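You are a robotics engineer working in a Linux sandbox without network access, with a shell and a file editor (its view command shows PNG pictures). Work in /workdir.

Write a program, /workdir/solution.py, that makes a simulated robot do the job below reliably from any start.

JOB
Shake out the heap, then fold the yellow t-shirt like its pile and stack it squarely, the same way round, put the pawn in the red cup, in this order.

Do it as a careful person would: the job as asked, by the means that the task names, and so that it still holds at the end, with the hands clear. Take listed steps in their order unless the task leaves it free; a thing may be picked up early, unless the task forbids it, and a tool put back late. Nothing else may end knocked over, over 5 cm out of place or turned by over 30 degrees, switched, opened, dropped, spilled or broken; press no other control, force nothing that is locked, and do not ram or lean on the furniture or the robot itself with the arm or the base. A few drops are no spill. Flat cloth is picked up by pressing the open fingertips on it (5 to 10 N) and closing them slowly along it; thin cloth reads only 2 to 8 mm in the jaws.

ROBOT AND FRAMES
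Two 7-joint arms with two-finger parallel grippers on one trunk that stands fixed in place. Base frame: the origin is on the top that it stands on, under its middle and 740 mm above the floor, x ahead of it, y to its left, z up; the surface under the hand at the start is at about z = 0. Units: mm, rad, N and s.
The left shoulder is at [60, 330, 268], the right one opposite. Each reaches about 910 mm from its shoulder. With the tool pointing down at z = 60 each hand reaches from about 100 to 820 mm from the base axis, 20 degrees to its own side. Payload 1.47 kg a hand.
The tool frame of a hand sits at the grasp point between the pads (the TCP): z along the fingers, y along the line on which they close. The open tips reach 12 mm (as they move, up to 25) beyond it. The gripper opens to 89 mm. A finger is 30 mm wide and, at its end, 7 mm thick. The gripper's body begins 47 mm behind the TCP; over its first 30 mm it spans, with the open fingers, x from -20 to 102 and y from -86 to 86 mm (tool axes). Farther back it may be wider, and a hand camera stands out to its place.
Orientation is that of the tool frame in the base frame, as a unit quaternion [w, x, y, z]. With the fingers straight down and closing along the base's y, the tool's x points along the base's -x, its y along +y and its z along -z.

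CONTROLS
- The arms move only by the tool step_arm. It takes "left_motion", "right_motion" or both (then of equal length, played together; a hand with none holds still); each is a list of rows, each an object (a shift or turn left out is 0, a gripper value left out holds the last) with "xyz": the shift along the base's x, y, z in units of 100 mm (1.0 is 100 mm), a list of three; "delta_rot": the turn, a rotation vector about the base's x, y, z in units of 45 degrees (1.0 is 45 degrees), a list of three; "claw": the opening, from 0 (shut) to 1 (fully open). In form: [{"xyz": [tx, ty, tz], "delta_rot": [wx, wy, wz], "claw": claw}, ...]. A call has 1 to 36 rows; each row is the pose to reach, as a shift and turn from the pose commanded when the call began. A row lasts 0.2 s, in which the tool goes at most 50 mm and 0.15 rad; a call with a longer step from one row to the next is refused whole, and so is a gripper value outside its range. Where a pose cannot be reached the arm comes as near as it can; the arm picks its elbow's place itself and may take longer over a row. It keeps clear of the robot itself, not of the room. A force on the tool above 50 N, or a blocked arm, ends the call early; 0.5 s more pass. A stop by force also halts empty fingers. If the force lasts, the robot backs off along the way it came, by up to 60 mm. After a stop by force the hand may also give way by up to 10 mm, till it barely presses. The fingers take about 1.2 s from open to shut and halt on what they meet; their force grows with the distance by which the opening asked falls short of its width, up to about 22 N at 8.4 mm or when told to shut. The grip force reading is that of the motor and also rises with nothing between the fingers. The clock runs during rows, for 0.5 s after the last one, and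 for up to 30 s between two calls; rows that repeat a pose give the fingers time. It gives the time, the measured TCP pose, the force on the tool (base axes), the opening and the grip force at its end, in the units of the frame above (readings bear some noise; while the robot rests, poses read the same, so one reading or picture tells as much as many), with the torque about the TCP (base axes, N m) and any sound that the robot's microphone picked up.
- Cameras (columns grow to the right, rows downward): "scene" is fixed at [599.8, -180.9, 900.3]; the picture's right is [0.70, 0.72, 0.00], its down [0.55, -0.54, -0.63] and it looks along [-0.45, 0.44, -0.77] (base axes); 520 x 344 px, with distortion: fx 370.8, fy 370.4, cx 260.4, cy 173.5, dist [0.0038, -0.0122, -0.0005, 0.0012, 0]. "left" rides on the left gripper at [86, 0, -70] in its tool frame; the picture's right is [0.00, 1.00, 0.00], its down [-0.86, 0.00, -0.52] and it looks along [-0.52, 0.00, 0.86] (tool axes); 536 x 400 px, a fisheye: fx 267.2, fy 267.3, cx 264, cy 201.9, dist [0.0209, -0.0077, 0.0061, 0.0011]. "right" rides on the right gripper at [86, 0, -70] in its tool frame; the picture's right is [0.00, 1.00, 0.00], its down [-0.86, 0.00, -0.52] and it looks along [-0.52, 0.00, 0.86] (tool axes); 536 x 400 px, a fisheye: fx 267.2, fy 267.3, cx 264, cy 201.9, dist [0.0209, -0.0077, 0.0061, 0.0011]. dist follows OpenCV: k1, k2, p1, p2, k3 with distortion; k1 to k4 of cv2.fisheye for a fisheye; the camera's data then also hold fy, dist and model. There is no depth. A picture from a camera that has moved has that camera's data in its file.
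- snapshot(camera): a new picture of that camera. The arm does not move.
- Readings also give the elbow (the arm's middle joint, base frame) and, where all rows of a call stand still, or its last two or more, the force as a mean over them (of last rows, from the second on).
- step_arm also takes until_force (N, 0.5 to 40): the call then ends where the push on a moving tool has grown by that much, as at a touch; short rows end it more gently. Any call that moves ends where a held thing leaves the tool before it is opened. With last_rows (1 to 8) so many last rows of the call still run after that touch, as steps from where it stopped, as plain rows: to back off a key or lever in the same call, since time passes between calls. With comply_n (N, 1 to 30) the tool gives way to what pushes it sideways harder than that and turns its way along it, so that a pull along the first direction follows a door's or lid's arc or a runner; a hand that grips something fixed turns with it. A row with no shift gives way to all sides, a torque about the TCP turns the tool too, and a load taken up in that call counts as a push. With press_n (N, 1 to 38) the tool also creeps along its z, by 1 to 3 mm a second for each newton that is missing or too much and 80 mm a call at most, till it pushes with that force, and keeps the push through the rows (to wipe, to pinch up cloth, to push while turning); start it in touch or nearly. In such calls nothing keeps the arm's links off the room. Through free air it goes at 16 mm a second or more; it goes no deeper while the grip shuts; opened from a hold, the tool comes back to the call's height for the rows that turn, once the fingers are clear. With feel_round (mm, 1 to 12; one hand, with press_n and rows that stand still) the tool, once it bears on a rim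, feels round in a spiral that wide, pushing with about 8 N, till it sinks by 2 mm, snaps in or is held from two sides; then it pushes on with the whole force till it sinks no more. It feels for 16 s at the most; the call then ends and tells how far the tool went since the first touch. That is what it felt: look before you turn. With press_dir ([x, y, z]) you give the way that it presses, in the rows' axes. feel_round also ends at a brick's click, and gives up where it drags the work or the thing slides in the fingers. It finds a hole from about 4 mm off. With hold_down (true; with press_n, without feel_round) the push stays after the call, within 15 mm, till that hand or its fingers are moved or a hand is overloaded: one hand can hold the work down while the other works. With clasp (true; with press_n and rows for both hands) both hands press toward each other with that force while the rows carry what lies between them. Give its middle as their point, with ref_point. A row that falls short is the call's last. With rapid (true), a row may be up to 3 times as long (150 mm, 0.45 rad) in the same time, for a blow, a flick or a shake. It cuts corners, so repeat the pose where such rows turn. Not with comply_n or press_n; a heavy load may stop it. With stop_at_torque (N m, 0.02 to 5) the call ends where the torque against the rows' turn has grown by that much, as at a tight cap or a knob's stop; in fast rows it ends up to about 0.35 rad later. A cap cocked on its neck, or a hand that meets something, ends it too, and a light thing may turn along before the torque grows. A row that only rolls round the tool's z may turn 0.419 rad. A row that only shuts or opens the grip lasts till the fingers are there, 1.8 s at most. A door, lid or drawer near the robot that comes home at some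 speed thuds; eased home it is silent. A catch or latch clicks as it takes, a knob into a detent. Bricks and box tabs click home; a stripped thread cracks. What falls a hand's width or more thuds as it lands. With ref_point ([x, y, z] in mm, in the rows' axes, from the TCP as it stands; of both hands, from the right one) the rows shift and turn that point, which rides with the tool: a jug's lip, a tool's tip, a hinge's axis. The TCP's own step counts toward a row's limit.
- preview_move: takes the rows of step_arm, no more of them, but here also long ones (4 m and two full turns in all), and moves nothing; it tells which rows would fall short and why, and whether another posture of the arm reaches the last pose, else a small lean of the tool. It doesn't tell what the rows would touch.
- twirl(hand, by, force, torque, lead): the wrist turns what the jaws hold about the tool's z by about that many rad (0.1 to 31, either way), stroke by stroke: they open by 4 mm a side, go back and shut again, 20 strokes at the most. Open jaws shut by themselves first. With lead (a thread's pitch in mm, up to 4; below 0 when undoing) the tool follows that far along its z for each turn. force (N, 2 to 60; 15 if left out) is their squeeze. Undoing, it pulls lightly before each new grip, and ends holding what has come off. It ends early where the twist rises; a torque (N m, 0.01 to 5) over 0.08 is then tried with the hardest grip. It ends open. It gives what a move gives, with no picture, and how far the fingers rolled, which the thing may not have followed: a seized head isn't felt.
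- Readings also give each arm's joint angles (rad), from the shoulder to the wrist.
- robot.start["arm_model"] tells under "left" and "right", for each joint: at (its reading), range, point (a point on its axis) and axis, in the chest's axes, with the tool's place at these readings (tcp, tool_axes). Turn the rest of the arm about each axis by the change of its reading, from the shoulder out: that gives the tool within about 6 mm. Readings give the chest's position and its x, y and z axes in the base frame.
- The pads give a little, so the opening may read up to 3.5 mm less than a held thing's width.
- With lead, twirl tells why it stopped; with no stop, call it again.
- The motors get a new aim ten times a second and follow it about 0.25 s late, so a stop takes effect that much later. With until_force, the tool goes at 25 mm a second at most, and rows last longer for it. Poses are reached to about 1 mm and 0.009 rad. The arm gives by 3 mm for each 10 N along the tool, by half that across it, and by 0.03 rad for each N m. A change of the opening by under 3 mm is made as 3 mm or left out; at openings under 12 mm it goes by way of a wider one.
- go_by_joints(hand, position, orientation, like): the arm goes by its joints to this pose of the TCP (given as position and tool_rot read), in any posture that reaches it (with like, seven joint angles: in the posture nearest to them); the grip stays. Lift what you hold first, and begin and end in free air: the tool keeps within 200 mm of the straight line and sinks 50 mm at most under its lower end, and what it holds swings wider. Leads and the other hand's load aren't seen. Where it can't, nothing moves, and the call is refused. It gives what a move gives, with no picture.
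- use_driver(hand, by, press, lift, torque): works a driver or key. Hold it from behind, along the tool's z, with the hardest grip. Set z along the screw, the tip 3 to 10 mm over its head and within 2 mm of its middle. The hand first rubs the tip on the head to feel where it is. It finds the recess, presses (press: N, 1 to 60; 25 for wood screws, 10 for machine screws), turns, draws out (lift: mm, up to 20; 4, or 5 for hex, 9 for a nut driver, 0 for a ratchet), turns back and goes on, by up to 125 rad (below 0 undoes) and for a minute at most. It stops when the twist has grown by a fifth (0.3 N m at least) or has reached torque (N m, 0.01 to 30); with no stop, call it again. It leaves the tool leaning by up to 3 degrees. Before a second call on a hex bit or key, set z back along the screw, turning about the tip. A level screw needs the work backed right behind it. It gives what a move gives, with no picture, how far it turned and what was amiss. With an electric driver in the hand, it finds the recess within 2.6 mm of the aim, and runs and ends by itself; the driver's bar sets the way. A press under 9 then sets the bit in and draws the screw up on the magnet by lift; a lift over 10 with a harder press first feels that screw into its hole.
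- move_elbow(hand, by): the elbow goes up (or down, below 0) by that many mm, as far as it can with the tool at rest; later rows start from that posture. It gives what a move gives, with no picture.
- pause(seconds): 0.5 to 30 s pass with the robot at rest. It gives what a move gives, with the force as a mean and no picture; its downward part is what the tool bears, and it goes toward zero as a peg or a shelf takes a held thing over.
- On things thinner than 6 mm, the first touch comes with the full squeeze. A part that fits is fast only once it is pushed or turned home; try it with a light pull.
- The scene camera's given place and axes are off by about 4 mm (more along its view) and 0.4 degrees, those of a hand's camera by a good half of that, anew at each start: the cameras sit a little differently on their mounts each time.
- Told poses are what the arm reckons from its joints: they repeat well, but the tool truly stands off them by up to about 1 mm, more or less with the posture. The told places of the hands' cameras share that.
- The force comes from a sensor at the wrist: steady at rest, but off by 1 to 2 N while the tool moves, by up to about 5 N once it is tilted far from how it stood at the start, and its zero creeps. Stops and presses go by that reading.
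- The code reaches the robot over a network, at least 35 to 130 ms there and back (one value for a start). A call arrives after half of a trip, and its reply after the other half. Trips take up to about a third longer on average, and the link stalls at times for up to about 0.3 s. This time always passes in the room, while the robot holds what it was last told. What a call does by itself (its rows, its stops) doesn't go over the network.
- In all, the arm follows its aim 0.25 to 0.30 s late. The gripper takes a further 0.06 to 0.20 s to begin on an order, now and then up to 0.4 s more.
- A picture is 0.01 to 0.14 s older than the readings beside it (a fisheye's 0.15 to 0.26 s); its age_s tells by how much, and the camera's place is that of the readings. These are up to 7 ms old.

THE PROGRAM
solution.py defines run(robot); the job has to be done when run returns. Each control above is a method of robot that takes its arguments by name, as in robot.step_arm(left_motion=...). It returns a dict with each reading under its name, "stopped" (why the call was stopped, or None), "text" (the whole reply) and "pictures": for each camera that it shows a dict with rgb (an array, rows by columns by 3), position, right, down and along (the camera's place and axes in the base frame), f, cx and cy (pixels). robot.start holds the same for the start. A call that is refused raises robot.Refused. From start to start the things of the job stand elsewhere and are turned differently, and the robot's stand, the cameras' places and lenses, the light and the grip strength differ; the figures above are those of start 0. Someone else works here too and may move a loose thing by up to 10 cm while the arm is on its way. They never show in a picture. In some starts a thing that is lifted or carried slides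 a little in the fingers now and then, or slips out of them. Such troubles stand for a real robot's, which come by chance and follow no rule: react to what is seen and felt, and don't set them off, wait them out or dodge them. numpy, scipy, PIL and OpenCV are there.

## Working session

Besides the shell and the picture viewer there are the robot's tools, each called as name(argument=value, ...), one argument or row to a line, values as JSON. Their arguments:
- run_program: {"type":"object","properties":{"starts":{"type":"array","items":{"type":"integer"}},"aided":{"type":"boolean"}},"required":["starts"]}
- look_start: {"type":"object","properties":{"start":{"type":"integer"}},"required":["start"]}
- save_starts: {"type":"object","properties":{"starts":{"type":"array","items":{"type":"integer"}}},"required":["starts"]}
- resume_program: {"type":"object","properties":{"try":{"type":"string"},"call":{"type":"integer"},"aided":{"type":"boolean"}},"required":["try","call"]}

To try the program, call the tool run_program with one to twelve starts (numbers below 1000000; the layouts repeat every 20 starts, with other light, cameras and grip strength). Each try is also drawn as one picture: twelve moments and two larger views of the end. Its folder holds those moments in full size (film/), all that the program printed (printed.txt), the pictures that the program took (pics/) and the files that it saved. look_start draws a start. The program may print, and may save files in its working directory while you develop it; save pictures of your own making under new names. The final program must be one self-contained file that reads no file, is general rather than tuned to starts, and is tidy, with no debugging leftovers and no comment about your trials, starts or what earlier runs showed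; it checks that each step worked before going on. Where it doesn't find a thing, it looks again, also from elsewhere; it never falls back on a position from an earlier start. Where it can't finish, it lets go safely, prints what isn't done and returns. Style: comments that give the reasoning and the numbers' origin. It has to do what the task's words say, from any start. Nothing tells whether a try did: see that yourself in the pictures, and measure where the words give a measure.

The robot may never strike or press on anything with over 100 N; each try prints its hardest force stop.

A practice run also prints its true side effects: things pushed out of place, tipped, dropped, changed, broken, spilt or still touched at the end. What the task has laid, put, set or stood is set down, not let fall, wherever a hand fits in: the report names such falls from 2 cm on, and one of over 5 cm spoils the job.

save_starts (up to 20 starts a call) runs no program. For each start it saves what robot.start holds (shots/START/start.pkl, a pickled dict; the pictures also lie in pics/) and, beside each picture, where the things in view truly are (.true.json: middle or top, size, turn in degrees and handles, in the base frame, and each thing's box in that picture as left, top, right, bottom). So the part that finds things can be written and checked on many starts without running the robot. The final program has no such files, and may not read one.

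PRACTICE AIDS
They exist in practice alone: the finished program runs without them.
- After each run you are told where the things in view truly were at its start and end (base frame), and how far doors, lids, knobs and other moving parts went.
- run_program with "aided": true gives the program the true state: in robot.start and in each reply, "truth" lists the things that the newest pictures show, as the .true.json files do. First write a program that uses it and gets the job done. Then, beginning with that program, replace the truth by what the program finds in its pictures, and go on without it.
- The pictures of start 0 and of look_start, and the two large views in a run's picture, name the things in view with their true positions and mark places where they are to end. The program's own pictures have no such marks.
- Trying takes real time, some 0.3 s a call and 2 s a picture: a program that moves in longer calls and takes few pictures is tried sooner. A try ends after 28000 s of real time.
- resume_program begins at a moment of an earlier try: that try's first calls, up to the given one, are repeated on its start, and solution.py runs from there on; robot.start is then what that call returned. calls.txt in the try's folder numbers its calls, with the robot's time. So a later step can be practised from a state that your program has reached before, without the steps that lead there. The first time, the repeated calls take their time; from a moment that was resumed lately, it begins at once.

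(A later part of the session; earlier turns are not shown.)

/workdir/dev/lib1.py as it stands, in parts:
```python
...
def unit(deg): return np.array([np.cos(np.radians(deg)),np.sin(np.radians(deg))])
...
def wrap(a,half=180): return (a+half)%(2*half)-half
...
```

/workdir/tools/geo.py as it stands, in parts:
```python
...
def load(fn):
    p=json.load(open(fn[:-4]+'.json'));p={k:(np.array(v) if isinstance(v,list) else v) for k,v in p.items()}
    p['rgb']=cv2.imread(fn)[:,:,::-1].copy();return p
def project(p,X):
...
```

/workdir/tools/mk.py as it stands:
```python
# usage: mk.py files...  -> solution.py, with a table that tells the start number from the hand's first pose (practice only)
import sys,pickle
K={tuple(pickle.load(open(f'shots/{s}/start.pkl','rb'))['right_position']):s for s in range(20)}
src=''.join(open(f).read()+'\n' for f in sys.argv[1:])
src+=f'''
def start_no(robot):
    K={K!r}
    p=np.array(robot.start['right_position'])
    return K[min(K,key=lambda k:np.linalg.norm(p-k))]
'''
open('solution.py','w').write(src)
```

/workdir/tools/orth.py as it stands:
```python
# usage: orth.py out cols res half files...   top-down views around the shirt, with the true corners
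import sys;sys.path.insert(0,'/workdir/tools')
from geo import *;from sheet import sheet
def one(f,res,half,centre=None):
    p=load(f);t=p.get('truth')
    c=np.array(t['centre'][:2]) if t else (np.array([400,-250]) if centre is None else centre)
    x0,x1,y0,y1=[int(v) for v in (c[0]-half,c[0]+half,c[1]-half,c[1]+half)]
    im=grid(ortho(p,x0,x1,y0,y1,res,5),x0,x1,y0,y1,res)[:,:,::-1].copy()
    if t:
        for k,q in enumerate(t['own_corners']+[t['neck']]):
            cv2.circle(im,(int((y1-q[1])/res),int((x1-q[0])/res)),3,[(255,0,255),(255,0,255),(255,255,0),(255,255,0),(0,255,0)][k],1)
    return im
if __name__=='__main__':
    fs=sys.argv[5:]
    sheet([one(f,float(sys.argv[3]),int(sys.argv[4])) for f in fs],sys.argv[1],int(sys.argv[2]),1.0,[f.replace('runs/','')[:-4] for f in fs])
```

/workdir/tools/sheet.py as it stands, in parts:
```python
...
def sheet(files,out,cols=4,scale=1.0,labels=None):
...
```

View /workdir/view/a.png

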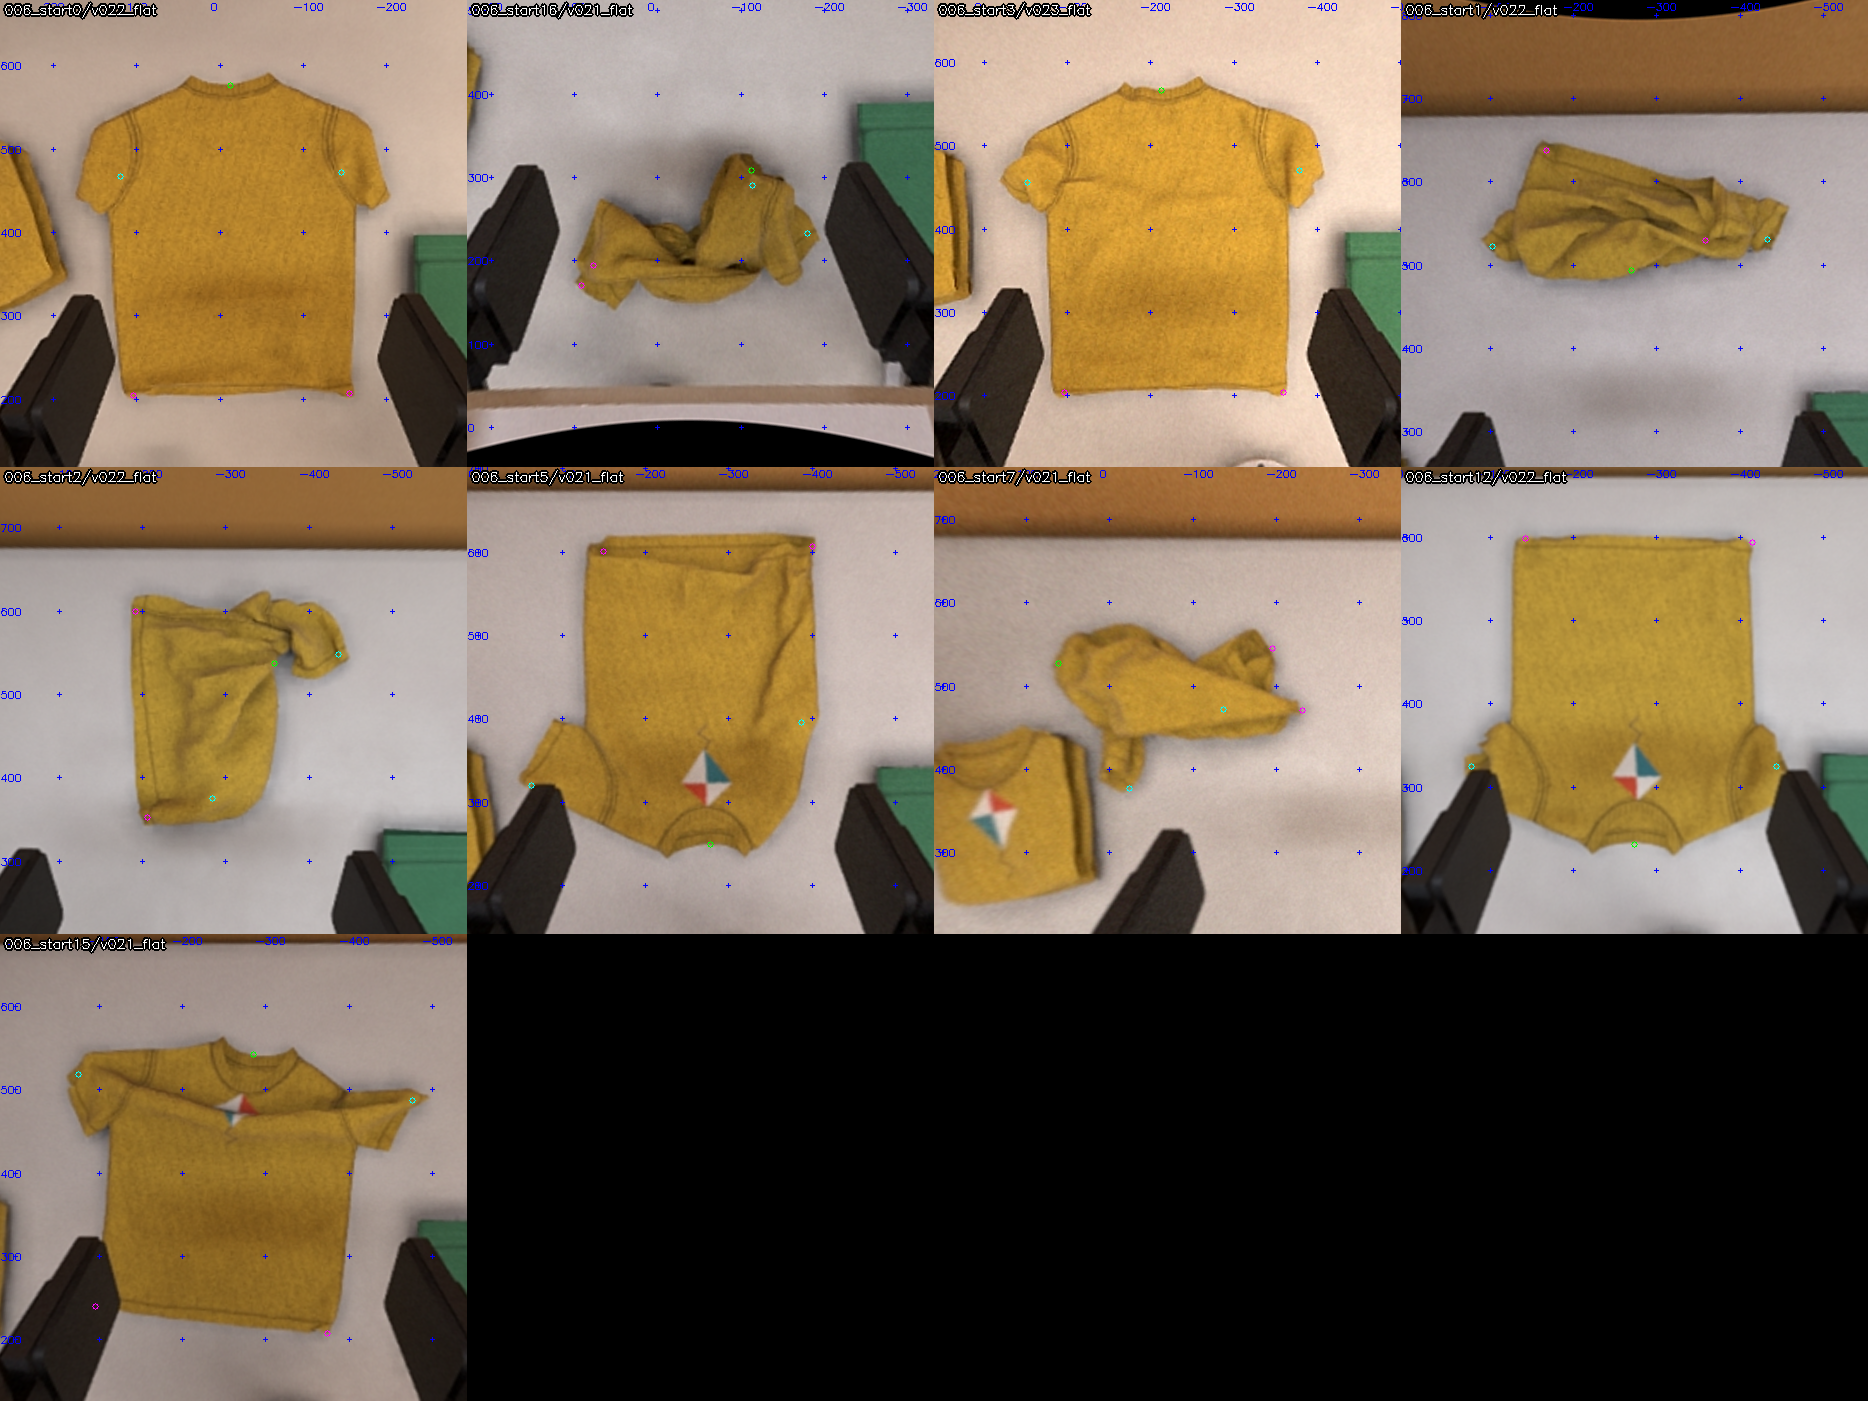

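```bash
cd /workdir; cat > tools/lg.py <<'E'
import sys,re
# compact log: lg.py pattern files
pat=sys.argv[1]
for f in sys.argv[2:]:
    print('==',f.split('/')[1])
    for l in open(f):
        if re.search(pat,l):
            l=re.sub(r' q=\[[^\]]*\]','',l);l=re.sub(r' r=\d+','',l).replace(', ',',').strip()
            print(l[:230])
E
python3 tools/lg.py 'pinch|lift|^\(' runs/006_start{6,16,4,1,2,7,15,12}/log.txt | sed -E 's/F\[[^]]*,([^],]*)\]/Fz\1/g'; python3 tools/orth.py view/a.png 6 1.8 280 runs/006_start*/v*sleeves.png
```

```text
== 006_start6
(1,1,'drag',30,1)
[4] t=16.4 pinch L[340,85,27,0,0,0] Fz7.0 o=3.3 g=6.9
[7] t=22.6 pinch R[439,-47,27,-70,0,0] Fz5.7 o=0.0 g=23.0
[8] t=28.8 lift L[520,166,40,0,0,-15] Fz0.6 o=2.6 g=5.4 R[520,-234,37,0,0,15] Fz-0.1 o=0.0 g=22.4
== 006_start16
(0,1,'drag',20,0)
[4] t=13.3 pinch L[339,86,28,0,0,0] Fz7.4 o=2.9 g=23.3
[7] t=19.9 pinch R[439,-47,26,-70,0,0] Fz6.6 o=0.0 g=17.4
[8] t=27.5 lift L[260,167,39,0,0,-15] Fz0.8 o=2.9 g=22.9 R[274,-233,50,-1,2,15] Fz29.4 o=0.0 g=17.2
[14] t=46.0 pinch L[488,212,29,-160,-14,-7] Fz4.4 o=4.4 g=7.2 R[340,139,34,19,-1,1] Fz6.8 o=2.0 g=9.2
[15] t=49.7 lift L[383,21,445,-92,1,-13] Fz6.7 o=3.6 g=6.4 R[401,-102,434,90,-1,12] Fz-7.1 o=2.0 g=8.7
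== 006_start4
(0,0,'fast',20,1)
[4] t=14.9 pinch L[340,-115,27,0,0,0] Fz6.8 o=3.6 g=5.0
[7] t=22.3 pinch R[438,-247,25,-70,0,0] Fz6.1 o=1.3 g=28.1
[8] t=24.8 lift L[380,-50,326,0,0,-10] Fz-0.1 o=3.6 g=5.0 R[412,-372,314,-23,0,10] Fz-0.2 o=0.0 g=22.6 STOP stopped in row 10 (right hand): the held thing left the tool; the commanded pose is now the measured on
== 006_start1
(1,0,'swing',20,0)
[4] t=15.5 pinch L[252,-186,28,0,0,-1] Fz7.0 o=4.7 g=4.4
[7] t=26.6 pinch R[354,-316,27,-70,0,0] Fz6.9 o=4.3 g=8.7
[8] t=32.9 lift L[520,-78,40,0,0,-15] Fz0.3 o=2.9 g=28.0 R[518,-477,37,0,0,15] Fz0.0 o=4.3 g=8.9
[14] t=48.1 pinch L[311,-135,29,-98,-2,-15] Fz7.0 o=3.6 g=6.2 R[277,-373,27,82,0,0] Fz7.1 o=3.6 g=9.1
[15] t=51.3 lift L[398,-153,436,-90,0,-15] Fz0.0 o=2.9 g=4.8 R[397,-398,438,90,0,15] Fz-0.4 o=3.2 g=8.1
== 006_start2
(0,1,'long',30,1)
[4] t=13.9 pinch L[289,-166,27,0,0,0] Fz7.5 o=2.8 g=5.2
[7] t=20.9 pinch R[389,-297,26,-70,0,0] Fz7.5 o=0.0 g=20.8
[8] t=26.9 lift L[260,-83,40,0,0,-15] Fz0.6 o=2.3 g=4.5 R[266,-488,50,0,1,15] Fz37.7 o=0.0 g=20.6
[14] t=41.2 pinch L[493,-38,29,-160,-15,-5] Fz6.7 o=2.3 g=28.0 R[321,-98,33,20,-1,0] Fz7.0 o=4.4 g=28.2
[15] t=45.6 lift L[399,-191,436,-90,0,-14] Fz0.3 o=2.3 g=28.1 R[400,-374,437,90,0,16] Fz-0.5 o=3.9 g=28.1
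== 006_start7
(0,0,'drag',25,0)
[4] t=13.7 pinch L[252,-185,29,0,0,-1] Fz7.5 o=3.6 g=8.4
[7] t=24.4 pinch R[354,-316,27,-70,0,0] Fz6.7 o=4.4 g=8.2
[8] t=30.6 lift L[260,-77,41,0,0,-15] Fz0.4 o=3.2 g=7.8 R[259,-478,40,0,0,15] Fz12.7 o=4.4 g=7.6
[14] t=42.5 pinch L[492,-167,29,-92,0,-15] Fz8.1 o=2.4 g=27.9 R[486,-420,27,89,0,0] Fz6.8 o=2.4 g=27.8
[15] t=45.5 lift L[400,-146,435,-90,0,-15] Fz-0.1 o=2.4 g=28.0 R[398,-404,437,90,0,15] Fz0.7 o=2.4 g=27.8
== 006_start15
(1,0,'long',25,0)
[4] t=13.3 pinch L[289,-166,27,0,0,0] Fz6.6 o=2.8 g=7.8
[7] t=19.9 pinch R[389,-297,26,-70,0,0] Fz7.9 o=1.7 g=28.0
[8] t=26.3 lift L[520,-83,40,0,0,-15] Fz-0.3 o=2.5 g=7.3 R[519,-483,37,0,0,15] Fz0.0 o=1.7 g=28.0
[14] t=35.6 pinch L[251,-109,28,-97,-1,-15] Fz9.1 o=25.2 g=1.4 R[220,-365,60,84,0,0] Fz0.1 o=25.2 g=0.1  right hand out of reach,approached as far as the arm can: row 1 (row 1: joint 2,4 at its end (1 is at the 
[15] t=38.8 lift L[398,-152,436,-90,0,-15] Fz-0.3 o=24.9 g=0.1 R[400,-413,440,90,0,15] Fz-0.3 o=25.2 g=0.1
== 006_start12
(0,1,'fast',25,0)
[4] t=13.5 pinch L[252,-185,29,0,0,0] Fz6.8 o=3.6 g=5.4
[7] t=20.7 pinch R[354,-316,27,-70,1,0] Fz7.3 o=3.6 g=22.7
[8] t=26.9 lift L[267,-77,48,0,0,-15] Fz-1.1 o=3.2 g=4.5 R[270,-478,50,0,0,15] Fz2.5 o=3.6 g=23.3 STOP stopped in row 27 (right hand): the force on the tool passed its limit at 50 N (the readings are from after 
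[14] t=42.1 pinch L[501,-165,29,-91,0,-15] Fz7.7 o=3.2 g=5.8 R[496,-415,27,89,0,0] Fz7.1 o=2.4 g=23.0  stops so far: 1,the hardest at 50 N
[15] t=45.1 lift L[399,-148,434,-90,0,-15] Fz-0.5 o=3.2 g=4.8 R[399,-404,437,90,0,15] Fz-0.5 o=2.4 g=23.1  stops so far: 1,the hardest at 50 N
```

View /workdir/view/a.png

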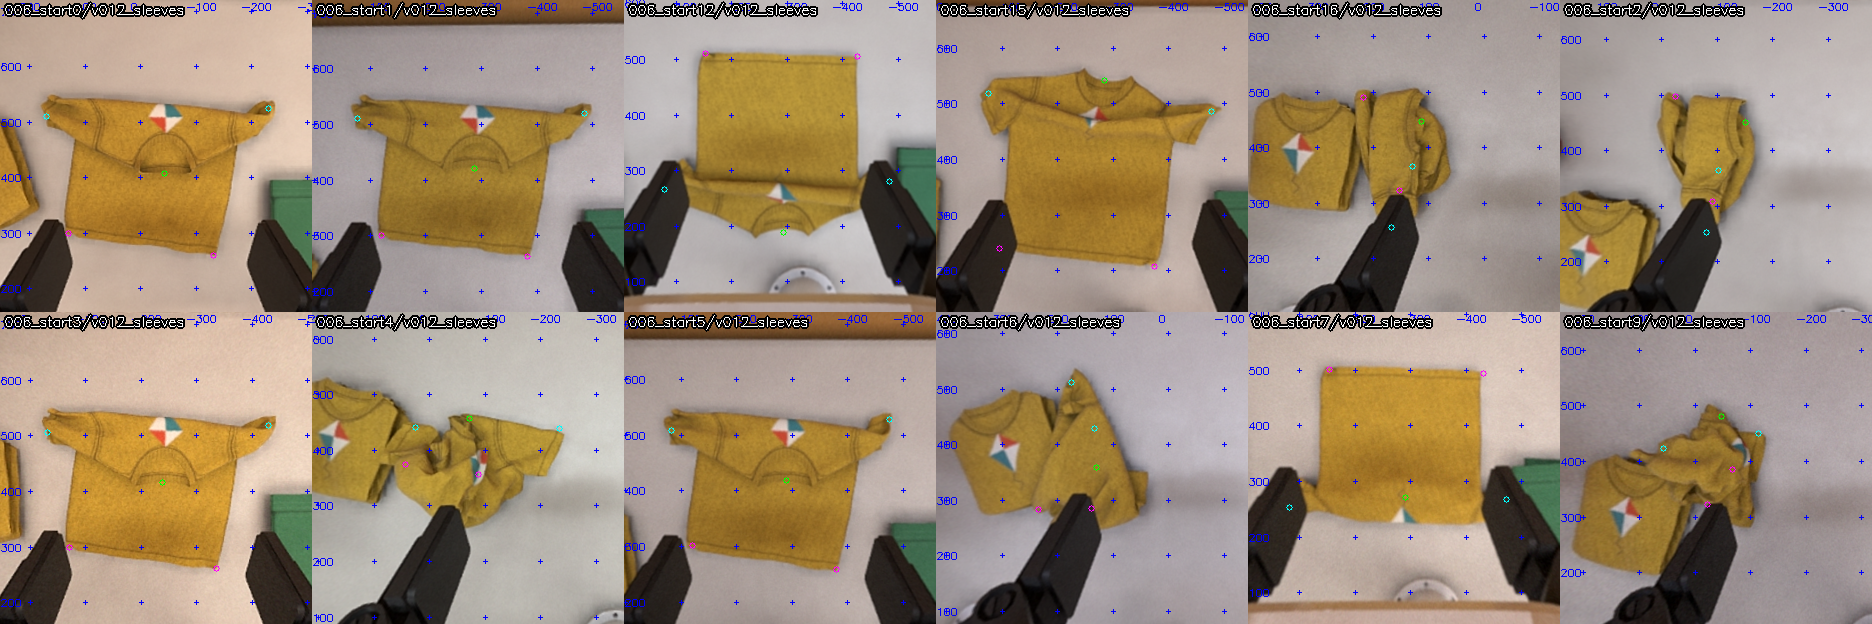

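```bash
cd /workdir; cat > /tmp/c.py <<'E'
import sys;sys.path.insert(0,'tools')
from geo import *;from sheet import sheet
import glob
np.set_printoptions(precision=2,suppress=True,linewidth=170)
# colour statistics after white balance on the table
for s in range(0,20,2):
    p=load(f'shots/{s}/pics/000_right.png');T=json.load(open(f'shots/{s}/pics/000_right.true.json'))['things']
    im=cv2.GaussianBlur(p['rgb'],(0,0),1.0).astype(float)
    def at(X):
        u,v=project(p,X).round().astype(int)
        return im[v,u] if 0<=u<536 and 0<=v<400 else np.full(3,np.nan)
    h=T[0]['centre'];w=at([h[0]+200,h[1]+100,0])
    def f(c):
        c=c/w;return f'{c[1]/c[0]:.2f},{c[2]/c[0]:.2f},{c[0]:.2f}'
    cup=[t for t in T if t['name']=='red cup'];pw=[t for t in T if t['name']=='pawn']
    print(s,w.round(),'shirt',f(at([h[0],h[1],115])),f(at([h[0]+80,h[1]+20,15])),'wall',f(at([730,h[1]+100,100])),'green',f(at([h[0],h[1]-300,30])),'cup',f(at(cup[0]['centre'])) if cup else '','pawn',f(at(pw[0]['centre'])) if pw else '')
M=np.mean([cv2.imread(f'shots/{s}/pics/000_right.png').max(2)<70 for s in range(20)]+[cv2.imread(f'shots/{s}/pics/000_left.png').max(2)<70 for s in range(20)],0)
im=cv2.cvtColor((M*255).astype(np.uint8),cv2.COLOR_GRAY2BGR)
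P=np.array([[0,400],[0,345],[85,300],[135,232],[170,232],[188,290],[172,352],[362,352],[348,290],[364,232],[398,232],[450,300],[536,345],[536,400]])
a=cv2.imread('shots/2/pics/000_right.png')
for i in (im,a): cv2.polylines(i,[P],True,(0,0,255));cv2.circle(i,(264,202),285,(0,255,0))
cv2.imwrite('view/a.png',cv2.hconcat([im,a]))
E
python3 /tmp/c.py; python3 - <<'E'
import pickle
for s in range(20):
    d=pickle.load(open(f'/workdir/shots/{s}/start.pkl','rb'));p=d['pictures']['right'];print(round(p['f']),round(p['cx']),round(p['cy']),p['rgb'].shape[:2],end=' | ')
E
```

```text
0 [190. 166. 150.] shirt 0.78,0.26,0.77 0.77,0.35,0.68 wall 0.74,0.41,0.87 green 1.69,1.30,0.41 cup nan,nan,nan pawn nan,nan,nan
2 [171. 165. 163.] shirt 0.80,0.29,0.80 0.79,0.30,0.57 wall 0.72,0.39,0.80 green 1.70,1.34,0.39 cup 0.16,0.15,0.44 pawn 0.83,0.55,0.63
4 [186. 180. 172.] shirt 0.84,0.33,0.95 0.80,0.31,0.65 wall 0.75,0.42,0.85 green 1.66,1.31,0.39 cup 0.20,0.20,0.56 pawn 1.03,0.00,0.01
6 [161. 152. 155.] shirt 0.82,0.32,0.93 0.83,0.32,0.68 wall 0.73,0.41,0.89 green 1.75,1.38,0.39 cup 0.43,0.44,0.83 pawn nan,nan,nan
8 [143. 148. 150.] shirt 0.82,0.31,0.87 0.92,0.81,0.55 wall 0.72,0.39,0.78 green 1.70,1.34,0.40 cup 0.14,0.14,0.39 pawn nan,nan,nan
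10 [178. 166. 159.] shirt 0.79,0.29,0.81 0.81,0.41,0.52 wall 0.72,0.40,0.84 green 1.66,1.32,0.41 cup 0.15,0.14,0.44 pawn 0.61,0.32,0.04
12 [184. 179. 178.] shirt 0.79,0.30,0.82 0.85,0.57,0.57 wall 0.73,0.41,0.87 green 1.69,1.34,0.37 cup 0.16,0.16,0.43 pawn 0.84,0.59,0.70
14 [170. 136. 119.] shirt 0.86,0.33,1.05 0.80,0.26,0.68 wall 0.76,0.42,0.98 green nan,nan,nan cup nan,nan,nan pawn nan,nan,nan
16 [178. 169. 167.] shirt 0.84,0.32,0.94 0.82,0.36,0.87 wall 0.72,0.39,0.82 green 1.70,1.30,0.38 cup 0.32,0.32,0.56 pawn nan,nan,nan
18 [138. 125. 123.] shirt 0.83,0.33,0.99 0.81,0.29,0.67 wall 0.76,0.44,0.97 green 1.72,1.42,0.44 cup 0.09,0.11,0.45 pawn 1.10,1.12,0.01
267 264 202 (400, 536) | 267 264 202 (400, 536) | 267 264 202 (400, 536) | 267 264 202 (400, 536) | 267 264 202 (400, 536) | 267 264 202 (400, 536) | 267 264 202 (400, 536) | 267 264 202 (400, 536) | 267 264 202 (400, 536) | 267 264 202 (400, 536) | 267 264 202 (400, 536) | 267 264 202 (400, 536) | 267 264 202 (400, 536) | 267 264 202 (400, 536) | 267 264 202 (400, 536) | 267 264 202 (400, 536) | 267 264 202 (400, 536) | 267 264 202 (400, 536) | 267 264 202 (400, 536) | 267 264 202 (400, 536) | 
```

View /workdir/view/a.png

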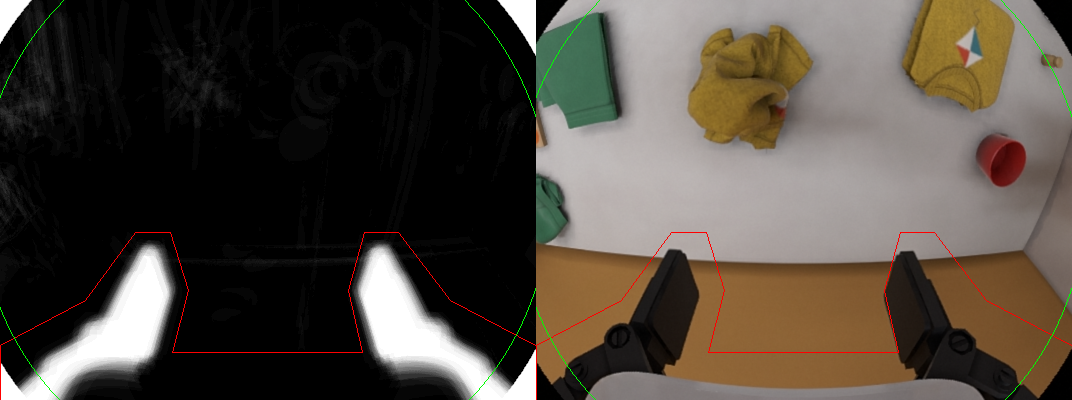

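```bash
cd /workdir; cat > dev/vis.py <<'E'
from scipy import ndimage, optimize
CELL=2.0
GRID=np.stack(np.meshgrid(np.arange(0,800,CELL),np.arange(-800,800,CELL),indexing='ij'),-1)
BLIND=np.array([[0,400],[0,345],[85,300],[135,232],[170,232],[192,290],[178,348],[356,348],[342,290],[364,232],[398,232],[450,300],[536,345],[536,400]])
def project(p,X):
    d=np.asarray(X,float)-p['position'];x,y,z=d@p['right'],d@p['down'],d@p['along'];k=p['dist']
    r=np.hypot(x,y)+1e-9;t=np.arctan2(r,z);t2=t*t
    s=np.where(t<1.3,t*(1+t2*(k[0]+t2*(k[1]+t2*(k[2]+t2*k[3])))),9)/r
    return np.stack([p['f']*x*s+p['cx'],p['fy']*y*s+p['cy']],-1)
def cell(xy): return (np.asarray(xy,float)[...,:2]-GRID[0,0])/CELL
def region(poly):
    m=np.zeros(GRID.shape[:2],np.uint8);cv2.fillPoly(m,[np.round(cell(poly)[:,::-1]).astype(np.int32)],1);return m>0
class View:
    def __init__(s,p,z=4.0):
        ok=np.zeros(p['rgb'].shape[:2],np.uint8);cv2.circle(ok,(int(p['cx']),int(p['cy'])),285,1,-1);cv2.fillPoly(ok,[BLIND],0);ok[:2]=0;ok[:,:2]=0;ok[:,-2:]=0
        uv=project(p,np.dstack([GRID,np.full(GRID.shape[:2],z)])).astype(np.float32)
        s.seen=cv2.remap(ok,uv,None,cv2.INTER_NEAREST)>0
        rgb=cv2.remap(cv2.GaussianBlur(p['rgb'].astype(np.float32),(0,0),0.7),uv,None,cv2.INTER_LINEAR)+1
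        near=s.seen&(np.linalg.norm(GRID-p['position'][:2],axis=2)<400)&(GRID[...,0]<650)
        c=rgb[near];pale=c[(c[:,2]>0.55*c[:,0])&(c[:,0]>0.7*c[:,1])&(c.min(1)>60)]
        s.rgb=rgb/np.median(pale,0);r,g,b=np.moveaxis(s.rgb,2,0)
        s.yellow=s.seen&(b<0.62*r)&(g>0.62*r)&(g<1.0*r)&(r>0.12)
        s.print_=s.seen&(((g>1.5*r)&(b>g))|((g<0.5*r)&(r>0.5)))
def largest(m):
    lab,n=ndimage.label(m)
    return lab==1+np.argmax(np.bincount(lab.ravel())[1:]) if n else m
def clean(m):
    m=ndimage.binary_fill_holes(cv2.morphologyEx(m.astype(np.uint8),cv2.MORPH_OPEN,np.ones((3,3))))
    return largest(m)
BODY=np.array([[143,0],[144,222],[144,325],[125,343],[48,380],[0,370]],float)
BODY=np.vstack([BODY,BODY[-2::-1]*[-1,1]])
SLEEVE=np.array([[144,195],[200,195],[235,290],[200,335],[144,350]],float)
class Frame:
    """u to the left of, v along the shirt"""
    def __init__(s,o,a): s.o=np.array(o,float);s.a=a;s.v=unit(a);s.u=unit(a+90)
    def at(s,u,v): return s.o+np.multiply.outer(u,s.u)+np.multiply.outer(v,s.v)
    def uv(s,P): d=np.asarray(P)[...,:2]-s.o;return np.stack([d@s.u,d@s.v],-1)
def fit_shirt(mask):
    pts=GRID[mask][::7];c=pts.mean(0)
    sd=(ndimage.distance_transform_edt(~mask)-ndimage.distance_transform_edt(mask))*CELL
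    E=np.vstack([np.linspace(a,b,max(2,int(np.linalg.norm(b-a)/12)),endpoint=False) for a,b in zip(BODY,np.roll(BODY,-1,0)) if not(abs(a[0]+b[0])>260 and a[1]+b[1]>440)])
    def res(q):
        f=Frame(q[:2],q[2]);return ndimage.map_coordinates(sd,cell(f.at(E[:,0],E[:,1])).T,order=1,mode='nearest')
    starts=sorted(([*(c-190*unit(a)),a] for a in range(0,360,10)),key=lambda q:np.abs(res(q)).mean())[:4]
    best=min((optimize.least_squares(res,q,loss='soft_l1',f_scale=3,diff_step=None,x_scale=[1,1,.3]) for q in starts),key=lambda r:r.cost)
    return Frame(best.x[:2],wrap(best.x[2])),np.abs(best.fun)
E
cat > /tmp/t.py <<'E'
import sys,glob;sys.path.insert(0,'tools')
import geo;from sheet import sheet
exec(open('dev/lib1.py').read());exec(open('dev/vis.py').read())
ims=[]
for f in ['runs/006_start0/v022_flat.png','runs/006_start3/v023_flat.png','runs/006_start5/v021_flat.png','runs/006_start12/v022_flat.png']:
    t=time.time();v=View(geo.load(f));t1=time.time();m=clean(v.yellow&(GRID[...,0]<670));fr,e=fit_shirt(m);print(fr.o,fr.a,e.mean(),np.percentile(e,90),m.sum()*4,t1-t,time.time()-t1,(v.print_&m).sum())
    im=np.clip(v.rgb*170,0,255).astype(np.uint8)[...,::-1].copy();im[m&~ndimage.binary_erosion(m)]=(255,0,0)
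    cv2.polylines(im,[cell(fr.at(*BODY.T))[:,::-1].round().astype(np.int32)],True,(0,0,255))
    c=cell(fr.at(0,190)).astype(int);ims.append(im[c[0]-120:c[0]+120,c[1]-120:c[1]+120][::-1,::-1].copy())
sheet(ims,'view/a.png',4,2)
E
python3 /tmp/t.py
```

```text
[206.73777393 -21.93428255] 1.8968356194036744 4.460575952545547 8.857743068801085 108876 0.08625268936157227 0.050409793853759766 0
[ 202.21635838 -224.67966241] 1.3589310481396808 5.826609126938917 9.73075431807695 106344 0.05806231498718262 0.04267168045043945 0
[ 620.86603012 -260.45955618] -178.93147235509372 5.011402021269757 9.817780541936145 100460 0.05170893669128418 0.04261636734008789 130
[ 601.64043588 -269.88694284] 179.92470390989297 2.750832422938506 5.327700363537474 105008 0.04095053672790527 0.04485034942626953 114
```

View /workdir/view/a.png

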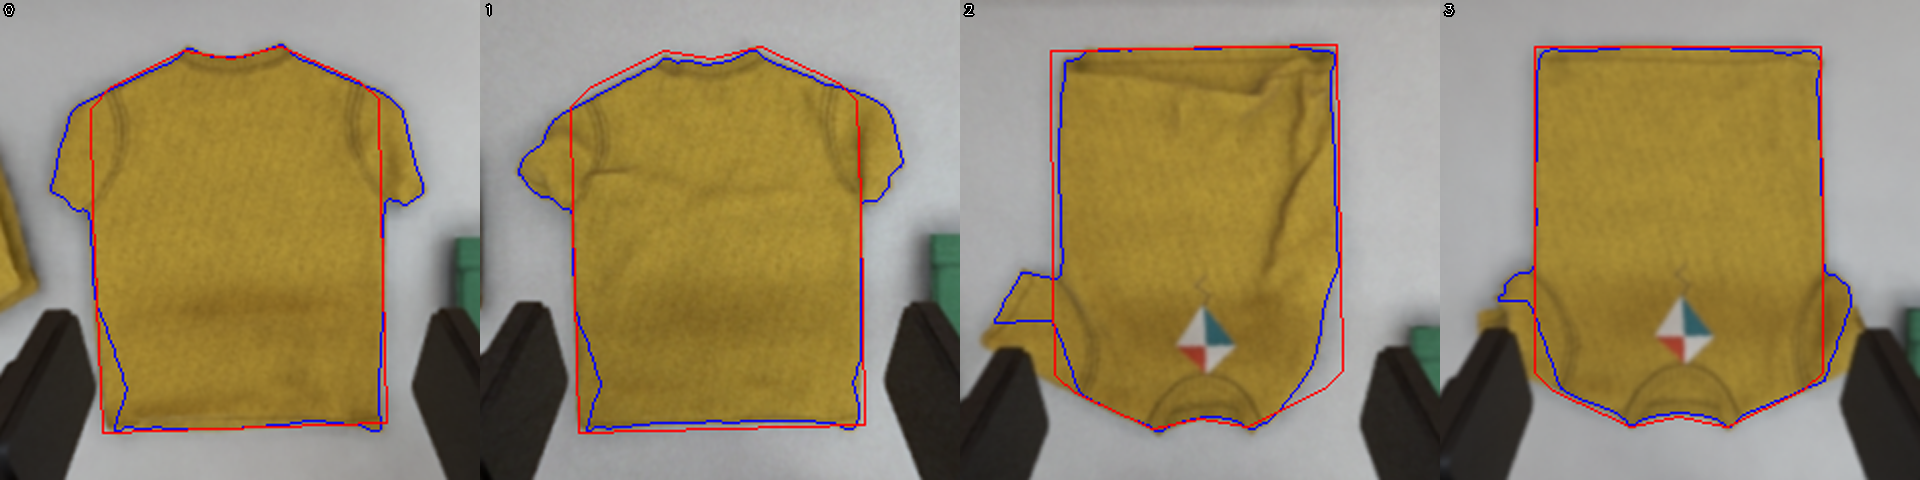

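```bash
cd /workdir; cat > dev/lib2.py <<'E'
import time, json, pickle
import numpy as np, cv2
from scipy.spatial.transform import Rotation as Rot
HANDS=('left','right')
SHOULDER={'left':np.array([60.,330,268]),'right':np.array([60.,-330,268])}
T0=time.time();TIP=24.5
def log(*a):
    with open('log.txt','a') as f: print(*a,file=f)
def unit(deg): return np.array([np.cos(np.radians(deg)),np.sin(np.radians(deg))])
def heading(v): return float(np.degrees(np.arctan2(v[1],v[0])))
def norm(v): return float(np.linalg.norm(v))
def wrap(a,half=180): return (a+half)%(2*half)-half
def azimuth(h,p): return heading(np.asarray(p[:2],float)-SHOULDER[h][:2])
def pose(xy,z,yaw,lean=0.0,toward=None):
    """fingertips' x,y,z, yaw of the camera side, lean vector (the way the fingers point, deg)"""
    return np.array([xy[0],xy[1],z,yaw,*(lean*unit(yaw if toward is None else toward))],float)
def moved(p,xy=None,z=None,dz=0):
    p=np.array(p,float)
    if xy is not None: p[:2]=xy[:2]
    if z is not None: p[2]=z
    p[2]+=dz;return p
def leaning(p): return Rot.from_rotvec([p[5],-p[4],0],degrees=True)
def rotation(p): return leaning(p)*Rot.from_euler('xz',[180,p[3]],degrees=True)
def tcp(p): return p[:3]-TIP*rotation(p).apply([0,0,1])
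def stretch_of(h,p):
    top=p[:3]-(247+TIP)*rotation(p).apply([0,0,1])
    return norm(top-76*leaning(p).apply([*unit(azimuth(h,top)),0])-SHOULDER[h])
HULL=np.array([[104,0,-85],[104,0,-115],[-65,0,-125],[-65,0,-165],[0,62,-75],[0,-62,-75],[0,50,-270],[0,-50,-270],[50,0,-270],[-50,0,-270]],float)
class Bot:
    wall=680
    def __init__(s,robot):
        s.r=robot;s.last=robot.start;s.n=0;s.truth=robot.start.get('truth');s.claw={h:89 for h in HANDS}
    def now(s,h):
        w,x,y,z=s.last[h+'_tool_rot'];R=Rot.from_quat([x,y,z,w]);f=R.apply([0,0,1]);pos=s.last[h+'_position']+TIP*f
        a=np.degrees(np.arccos(np.clip(-f[2],-1,1)));p=np.array([*pos,0,*(a*unit(heading(f)))])
        q=s.last[h+'_joint angles'];guess=np.degrees(q[0]+q[2]-q[6])*(1 if h=='right' else -1)
        p[3]=guess+wrap(heading((leaning(p).inv()*R).apply([1,0,0]))-guess)
        return p
    def note(s,tag,hands=HANDS):
        l=s.last
        log(f"[{s.n}] t={l['time_s']:.1f} r={time.time()-T0:.0f} {tag}",*[f"{h[0].upper()}{s.now(h).round().astype(int).tolist()} F{l[h+'_contact_force']} o={l[h+'_opening']} g={l[h+'_gripper_force']} q={np.round(l[h+'_joint angles'],1).tolist()}" for h in hands],('STOP '+l['stopped'][:110]) if l['stopped'] else '',*['NOTE '+x[:150] for x in l['text'].split('\n') if any(k in x for k in('short','sound','hardest press','reach','clear'))])
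    def play(s,paths,tag='',**kw):
        n=max(len(p) for p in paths.values())
        for a in range(0,n,36):
            args={}
            for h,p in paths.items():
                p0=s.now(h);r0=rotation(p0).inv();t0=tcp(p0);rows=[]
                for i in range(a,min(n,a+36)):
                    q,claw=p[min(i,len(p)-1)]
                    row={'xyz':((tcp(q)-t0)/100).tolist(),'delta_rot':((rotation(q)*r0).as_rotvec()/(np.pi/4)).tolist()}
                    if claw is not None: s.claw[h]=claw
                    row['claw']=float(np.clip(s.claw[h]/89,0,1))
                    rows.append(row)
                args[h+'_motion']=rows
            s.last=s.r.step_arm(**args,**kw);s.n+=1;s.note(tag,paths)
            if s.last['stopped']: break
        return s.last
    def go(s,tag='',step=45,turn=8.0,hold=0,claw=None,opts={},**goals):
        goals={h:(g if isinstance(g,list) else [g]) for h,g in goals.items()}
        cur={h:s.now(h) for h in goals};paths={h:[] for h in goals}
        for k in range(max(len(g) for g in goals.values())):
            nxt={h:np.array(g[min(k,len(g)-1)],float) for h,g in goals.items()}
            st=step[k] if isinstance(step,list) else step;cl=claw[k] if isinstance(claw,list) else claw
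            n=max(1,*[int(np.ceil(max(norm((nxt[h]-cur[h])[:3])/st,norm((nxt[h]-cur[h])[3:])/turn))) for h in goals])
            for h in goals: paths[h]+=[(cur[h]+(nxt[h]-cur[h])*i/n,cl) for i in range(1,n+1)]
            cur=nxt
        for h in paths: paths[h]+=[paths[h][-1]]*hold
        return s.play(paths,tag,**opts)
    def by(s,h,dx=0,dy=0,dz=0): return s.now(h)+[dx,dy,dz,0,0,0]
    def snap(s,c,name=None):
        r=s.r.snapshot(camera=c);s.n+=1;p=r['pictures'][c]
        t=None
        if 'truth' in r:
            s.truth=r['truth'];t=s.shirt()
        log(f'[{s.n}] snap',c,name,{k:np.round(t[k]).astype(int).tolist() if k!='lies_open' else t[k] for k in('own_corners','neck','top_z','lies_open')} if t else '')
        if name:
            cv2.imwrite(f'v{s.n:03d}_{name}.png',p['rgb'][:,:,::-1])
            json.dump({**{k:(v.tolist() if isinstance(v,np.ndarray) else v) for k,v in p.items() if k!='rgb'},'truth':t},open(f'v{s.n:03d}_{name}.json','w'))
        return p
    def shirt(s):
        return next((t for t in s.truth if t['name']=='yellow t-shirt'),None)
    def home(s):
        L,R=s.now('left'),s.now('right')
        way=[pose([380,200],370,L[3])]
        if L[0]<200: way=[pose([300,560],360,L[3]-35),pose([430,330],370,L[3]-70)]
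        s.go('home',left=way,right=pose([420,-250],330,R[3]))
        L,R=s.now('left'),s.now('right')
        s.go('roll',left=pose(L,L[2],-30),right=pose(R,R[2],10),turn=22)
    def stance(s,h,points,closing,prefer=None,lean0=0):
        """yaw and lean (about the closing line) that reach all the points"""
        best=None
        for yaw in (closing+90,closing-90):
            az=azimuth(h,points[0]);yaw=az+wrap(yaw-az)
            for lean in range(-20,51,5):
                c=abs(lean-lean0)+0.1*abs(yaw-(az if prefer is None else prefer))
                for P in points:
                    p=pose(P,P[2] if len(P)>2 else 0,yaw,lean);d=stretch_of(h,p)
                    c+=3*(max(0,d-625)+max(0,165-d)+max(0,abs(yaw-azimuth(h,P))-150)+max(0,(rotation(p).apply(HULL)[:,0].max()+p[0])-(s.wall-15)))
                if best is None or c<best[0]: best=(c,yaw,lean)
        if best[0]>70: log('POOR stance',h,points,best)
        return pose(points[0],0,best[1],best[2])
    def pinch(s,targets,inward=None,opening=30,press=7,z=4,clear=70):
        """targets: hand->pose of where the fingers meet; inward: hand->unit vector toward the finger that stays put"""
        st={h:moved(p,p[:2]-(inward[h]*opening/2 if inward else 0),z+15*np.sin(np.radians(norm(p[4:])))*0.8) for h,p in targets.items()}
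        s.go('over',claw=opening,step=[45,35,10],**{h:[moved(p,dz=clear),moved(p,dz=10),moved(p,dz=0)] for h,p in st.items()})
        paths={}
        for h,p in targets.items():
            a=s.now(h);d=np.r_[p[:2]-st[h][:2],0,0,0,0]
            paths[h]=[(a,opening)]+[(a+d*(1-o/opening),o) for o in (opening*.7,13,0)]+[(a+d,0)]
        s.play(paths,'pinch',press_n=press)
        return all(s.last[h+'_opening']>1.5 for h in targets)
E
cat > dev/aid.py <<'E'
def both(x,yc,z,half,lean=15,yl=0,yr=0,out=0):
    L,R=pose([x,yc+half],z,yl,lean,-90),pose([x,yc-half],z,yr,lean,90)
    L[4]+=out;R[4]+=out;return dict(left=L,right=R)
def ways(*w): return {h:[k[h] for k in w] for h in w[0]}
def park(c): return pose([400,max(c[1]+400,170)],300,-30)
def look(b,name,c,z=390):
    g=dict(right=[moved(b.now('right'),z=max(b.now('right')[2],90)),pose([c[0]-55,c[1]],z,0,14)])
    if norm(b.now('left')[:3]-park(c)[:3])>60: g['left']=[moved(b.now('left'),z=max(b.now('left')[2],90)),park(c)]
    b.go('look',claw=[None,89],**g)
    return View(b.snap('right',name))
def let_go(b,hands=HANDS,opening=30):
    b.go('open',claw=opening,**{h:b.now(h) for h in hands})
def aided_flat(b):
    heap=b.shirt();c=np.array(heap['centre'])[:2];b.wall=c[0]+358
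    b.home()
    tipsxy=sorted([np.array(p[:2]) for p in heap['own_corners'][2:]],key=lambda p:-p[1])
    A=heap['neck'][0]<c[0]
    for h,p in zip(HANDS,tipsxy):
        d=(p-c)/norm(p-c)
        b.pinch({h:pose(p-d*(14 if A else 20),0,{'left':0,'right':-70 if A else -20}[h])},opening=35,clear=130)
        if h=='left': b.go('up',left=b.by('left',0,30,30))
    yc=c[1]-40
    up={h:b.by(h,dz=120) for h in HANDS}
    x0,x1=(240,560) if A else (560,250)
    b.go('lift',**ways(up,both(400,yc,370,195),both(x0,yc,300,195),both(x1,yc+(0 if A else 40),20,195)),step=[45,45,45,40])
    let_go(b);look(b,'sleeves',[400,yc])
    t=b.shirt();H=sorted([np.array(p[:2]) for p in t['own_corners'][:2]],key=lambda p:-p[1])
    e=(H[0]-H[1])/norm(H[0]-H[1]);n=np.array([e[1],-e[0]]);n*=np.sign(n@(np.array(t['centre'][:2])-H[0]))
    a=heading(e)
    b.pinch({'left':pose(H[0]-e*8+n*22,0,a-180,15),'right':pose(H[1]+e*8+n*22,0,a,0)},{h:n for h in HANDS},30)
    half=norm(H[0]-H[1])/2-7
    B=lambda x,z,out=0: both(x,yc,z,half,15,-90,90,out)
    up={h:b.by(h,dz=120) for h in HANDS}
    if A: b.go('lay',**ways(up,B(450,390),B(b.wall-50,385,30),B(b.wall-400,12)),step=[45,45,45,40])
    else: b.go('lay',**ways(up,B(400,390),B(b.wall-420,385),B(b.wall-70,12,15)),step=[45,45,45,40])
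    let_go(b)
    return np.array([b.wall-230,yc])
def shirt_mask(b,v):
    m=v.yellow&(GRID[...,0]<b.wall-8)
    return clean(m&~b.pile_mask)
def true_pile(b):
    t=max([t for t in b.r.start['truth'] if t['name'].startswith('folded yellow')],key=lambda t:t['centre'][2])
    f=Frame(t['centre'][:2],t['yaw']+90);b.pile=f
    b.pile_mask=region(f.at(np.array([-125,110,110,-125]),np.array([-120,-120,120,120])))
E
cat > dev/e5.py <<'E'
def fold_point(b,h,fr,side,u,v,line,V,opening):
    """carry the cloth at (u,v) over the line u=line on that side"""
    P=fr.at(side*u,v);r=u-line;Q=fr.at(side*(line-r+4),v);inw=-side*fr.u
    p=b.stance(h,[P,Q],fr.a+90)
    ok=b.pinch({h:p},{h:inw},opening)
    p=b.now(h);way=[]
    for t in np.radians([35,70,105,140,180]):
        q=moved(p,fr.at(side*(line+2+(r-2)*np.cos(t)),v),max(p[2],6)+V['k']*r*np.sin(t)+8*t/np.pi)
        q[4:]+=inw*V['lean']*t/np.pi;way.append(q)
    b.go('fold',step=18,**{h:way})
    q=b.now(h)
    if V['sweep']: b.go('open',claw=30,step=[10,12,40],**{h:[moved(q,q[:2]),moved(q,q[:2]+inw*V['sweep'],dz=3),moved(q,q[:2]+inw*V['sweep'],dz=50)]})
    else: b.go('open',claw=30,step=[10,40],**{h:[q,moved(q,dz=50)]})
def run(robot):
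    b=Bot(robot);s=start_no(robot);log('START',s);true_pile(b)
    base=dict(order='sh',k=.9,lean=0,sweep=0,op=30,carry='two',spin=0,hemv=20)
    V={**base,**{0:dict(spin=1),3:dict(order='hs',carry='one'),1:dict(sweep=30,spin=1),5:dict(lean=30,carry='fold'),7:dict(lean=-30,spin=1),8:dict(op=22,sweep=30,carry='one'),10:dict(order='msh',sweep=30),
       12:dict(order='hs',sweep=30,hemv=60,spin=1),13:dict(order='sh',hemv=70,lean=30,sweep=20,carry='fold'),17:dict(order='ms',lean=30),2:dict(lean=30,sweep=20),4:dict(order='hs',lean=30,hemv=50)}[s]}
    log(V)
    c=aided_flat(b)
    m=shirt_mask(b,look(b,'flat',c));fr,e=fit_shirt(m);log('fit',fr.o,fr.a,e.mean())
    for side in (1,-1):
        for part in V['order']:
            uv=fr.uv(GRID[m])*[side,1]
            v0={'s':265,'h':V['hemv'],'m':150}[part]
            u=uv[np.abs(uv[:,1]-v0)<12,0].max()
            log(part,side,'u',u)
            if u>105: fold_point(b,'right',fr,side,u-V['op']+8,v0,90,V,V['op'])
            m=shirt_mask(b,look(b,f'side{part}',c,330))
    # half fold: hem up to the shoulders
    T={}
    for side in (1,-1):
        uv=fr.uv(GRID[m]);v0=uv[np.abs(uv[:,0]-side*68)<10,1].min()
        P=fr.at(side*68,v0+22);h='left' if side*fr.u[1]>0 else 'right'
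        T[h]=pose(P,0,heading(side*fr.u)+180 if h=='left' else heading(side*fr.u)+180,15)
        T[h][3]=wrap(T[h][3]+180)
        T[h]=pose(P,0,wrap(heading(side*fr.u)),15,heading(-side*fr.u))
    b.pinch(T,{h:fr.v for h in HANDS},30,z=8)
    way={h:[] for h in HANDS}
    for t in np.radians([30,60,90,120,150,180]):
        for h in HANDS:
            p=b.now(h);r=183-fr.uv(p)[1]
            way[h].append(moved(p,p[:2]+fr.v*r*(1-np.cos(t)),p[2]+.85*r*np.sin(t)+14*t/np.pi))
    b.go('half',step=35,**way);let_go(b)
    c=fr.at(0,280);m=shirt_mask(b,look(b,'packet',c,300));b.snap('scene','side')
    uv=fr.uv(GRID[m]);lo,hi=np.percentile(uv,0.5,0),np.percentile(uv,99.5,0);log('packet',lo,hi)
    fr=Frame(fr.at(*(lo+hi)/2),fr.a)
    if V['spin']:
        p=pose(fr.o,12,-90)
        b.go('over',right=[moved(p,z=80),p],claw=89);b.play({'right':[(b.now('right'),89)]*2},'press',press_n=4)
        p=b.now('right')
        b.play({'right':[(p+[0,0,0,a,0,0],89) for a in np.linspace(0,180,24)]},'spin',press_n=4)
        fr=Frame(fr.o,fr.a+180);m=shirt_mask(b,look(b,'spun',c,300))
    uv=fr.uv(GRID[m]);end=-1 if V['carry']=='fold' else 1
    pl=b.pile
    # the held end goes to the pile's like end; the packet is turned over on the way
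    if V['carry']=='one':
        v0=(end*uv[np.abs(uv[:,0])<10,1]).max()
        T={'right':b.stance('right',[fr.at(0,end*(v0-30))],fr.a)}
    else:
        T={}
        for side in (1,-1):
            v0=(end*uv[np.abs(uv[:,0]-side*62)<10,1]).max();h='left' if side*fr.u[1]>0 else 'right'
            T[h]=pose(fr.at(side*62,end*(v0-35)),0,wrap(heading(side*fr.u)),15,heading(-side*fr.u))
    b.pinch(T,{h:-end*fr.v for h in T},45,z=14)
    sg=1 if end*fr.v[0]<0 else -1
    def at(v,z):
        o={}
        for h in T:
            side=0 if len(T)==1 else (1 if h=='left' else -1)
            p=b.now(h);p[3]+=wrap(pl.a-fr.a,90);p[4:]=-15*side*pl.u
            o[h]=moved(p,pl.at(side*62,sg*v),z)
        return o
    b.go('lift',step=30,**{h:[moved(b.now(h),b.now(h)[:2]-end*fr.v*60,120),moved(b.now(h),b.now(h)[:2]-end*fr.v*130,240)] for h in T})
    b.snap('scene','hang')
    b.go('place',step=[35,25,25,25,25],**ways(at(-100,240),at(-85,195),at(-10,160),at(45,110),at(68,55)))
    let_go(b,list(T),45)
    b.go('up',**{h:b.by(h,dz=100) for h in T})
    b.go('clear',left=pose([480,330],330,-30),right=pose(pl.o-[55,0],300,0,14),claw=89);b.snap('right','placed');b.snap('scene','end')
E
python3 tools/mk.py dev/lib2.py dev/vis.py dev/aid.py dev/e5.py; python3 -c "exec(open('solution.py').read())
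b=Bot.__new__(Bot)
for P in ([290,-420],[560,-480],[600,-100],[250,-200]): print(b.stance('right',[P],90).round(), stretch_of('right',pose(P,0,0)))"
```

```text
[ 290. -420.    0.    0.    0.    0.] 171.01759948293463
[ 560. -480.    0.    0.    0.    0.] 446.0290579460937
[ 600. -100.    0.    0.   25.    0.] 510.95321117276336
[ 250. -200.    0.    0.   -5.   -0.] 154.2570002398826
```

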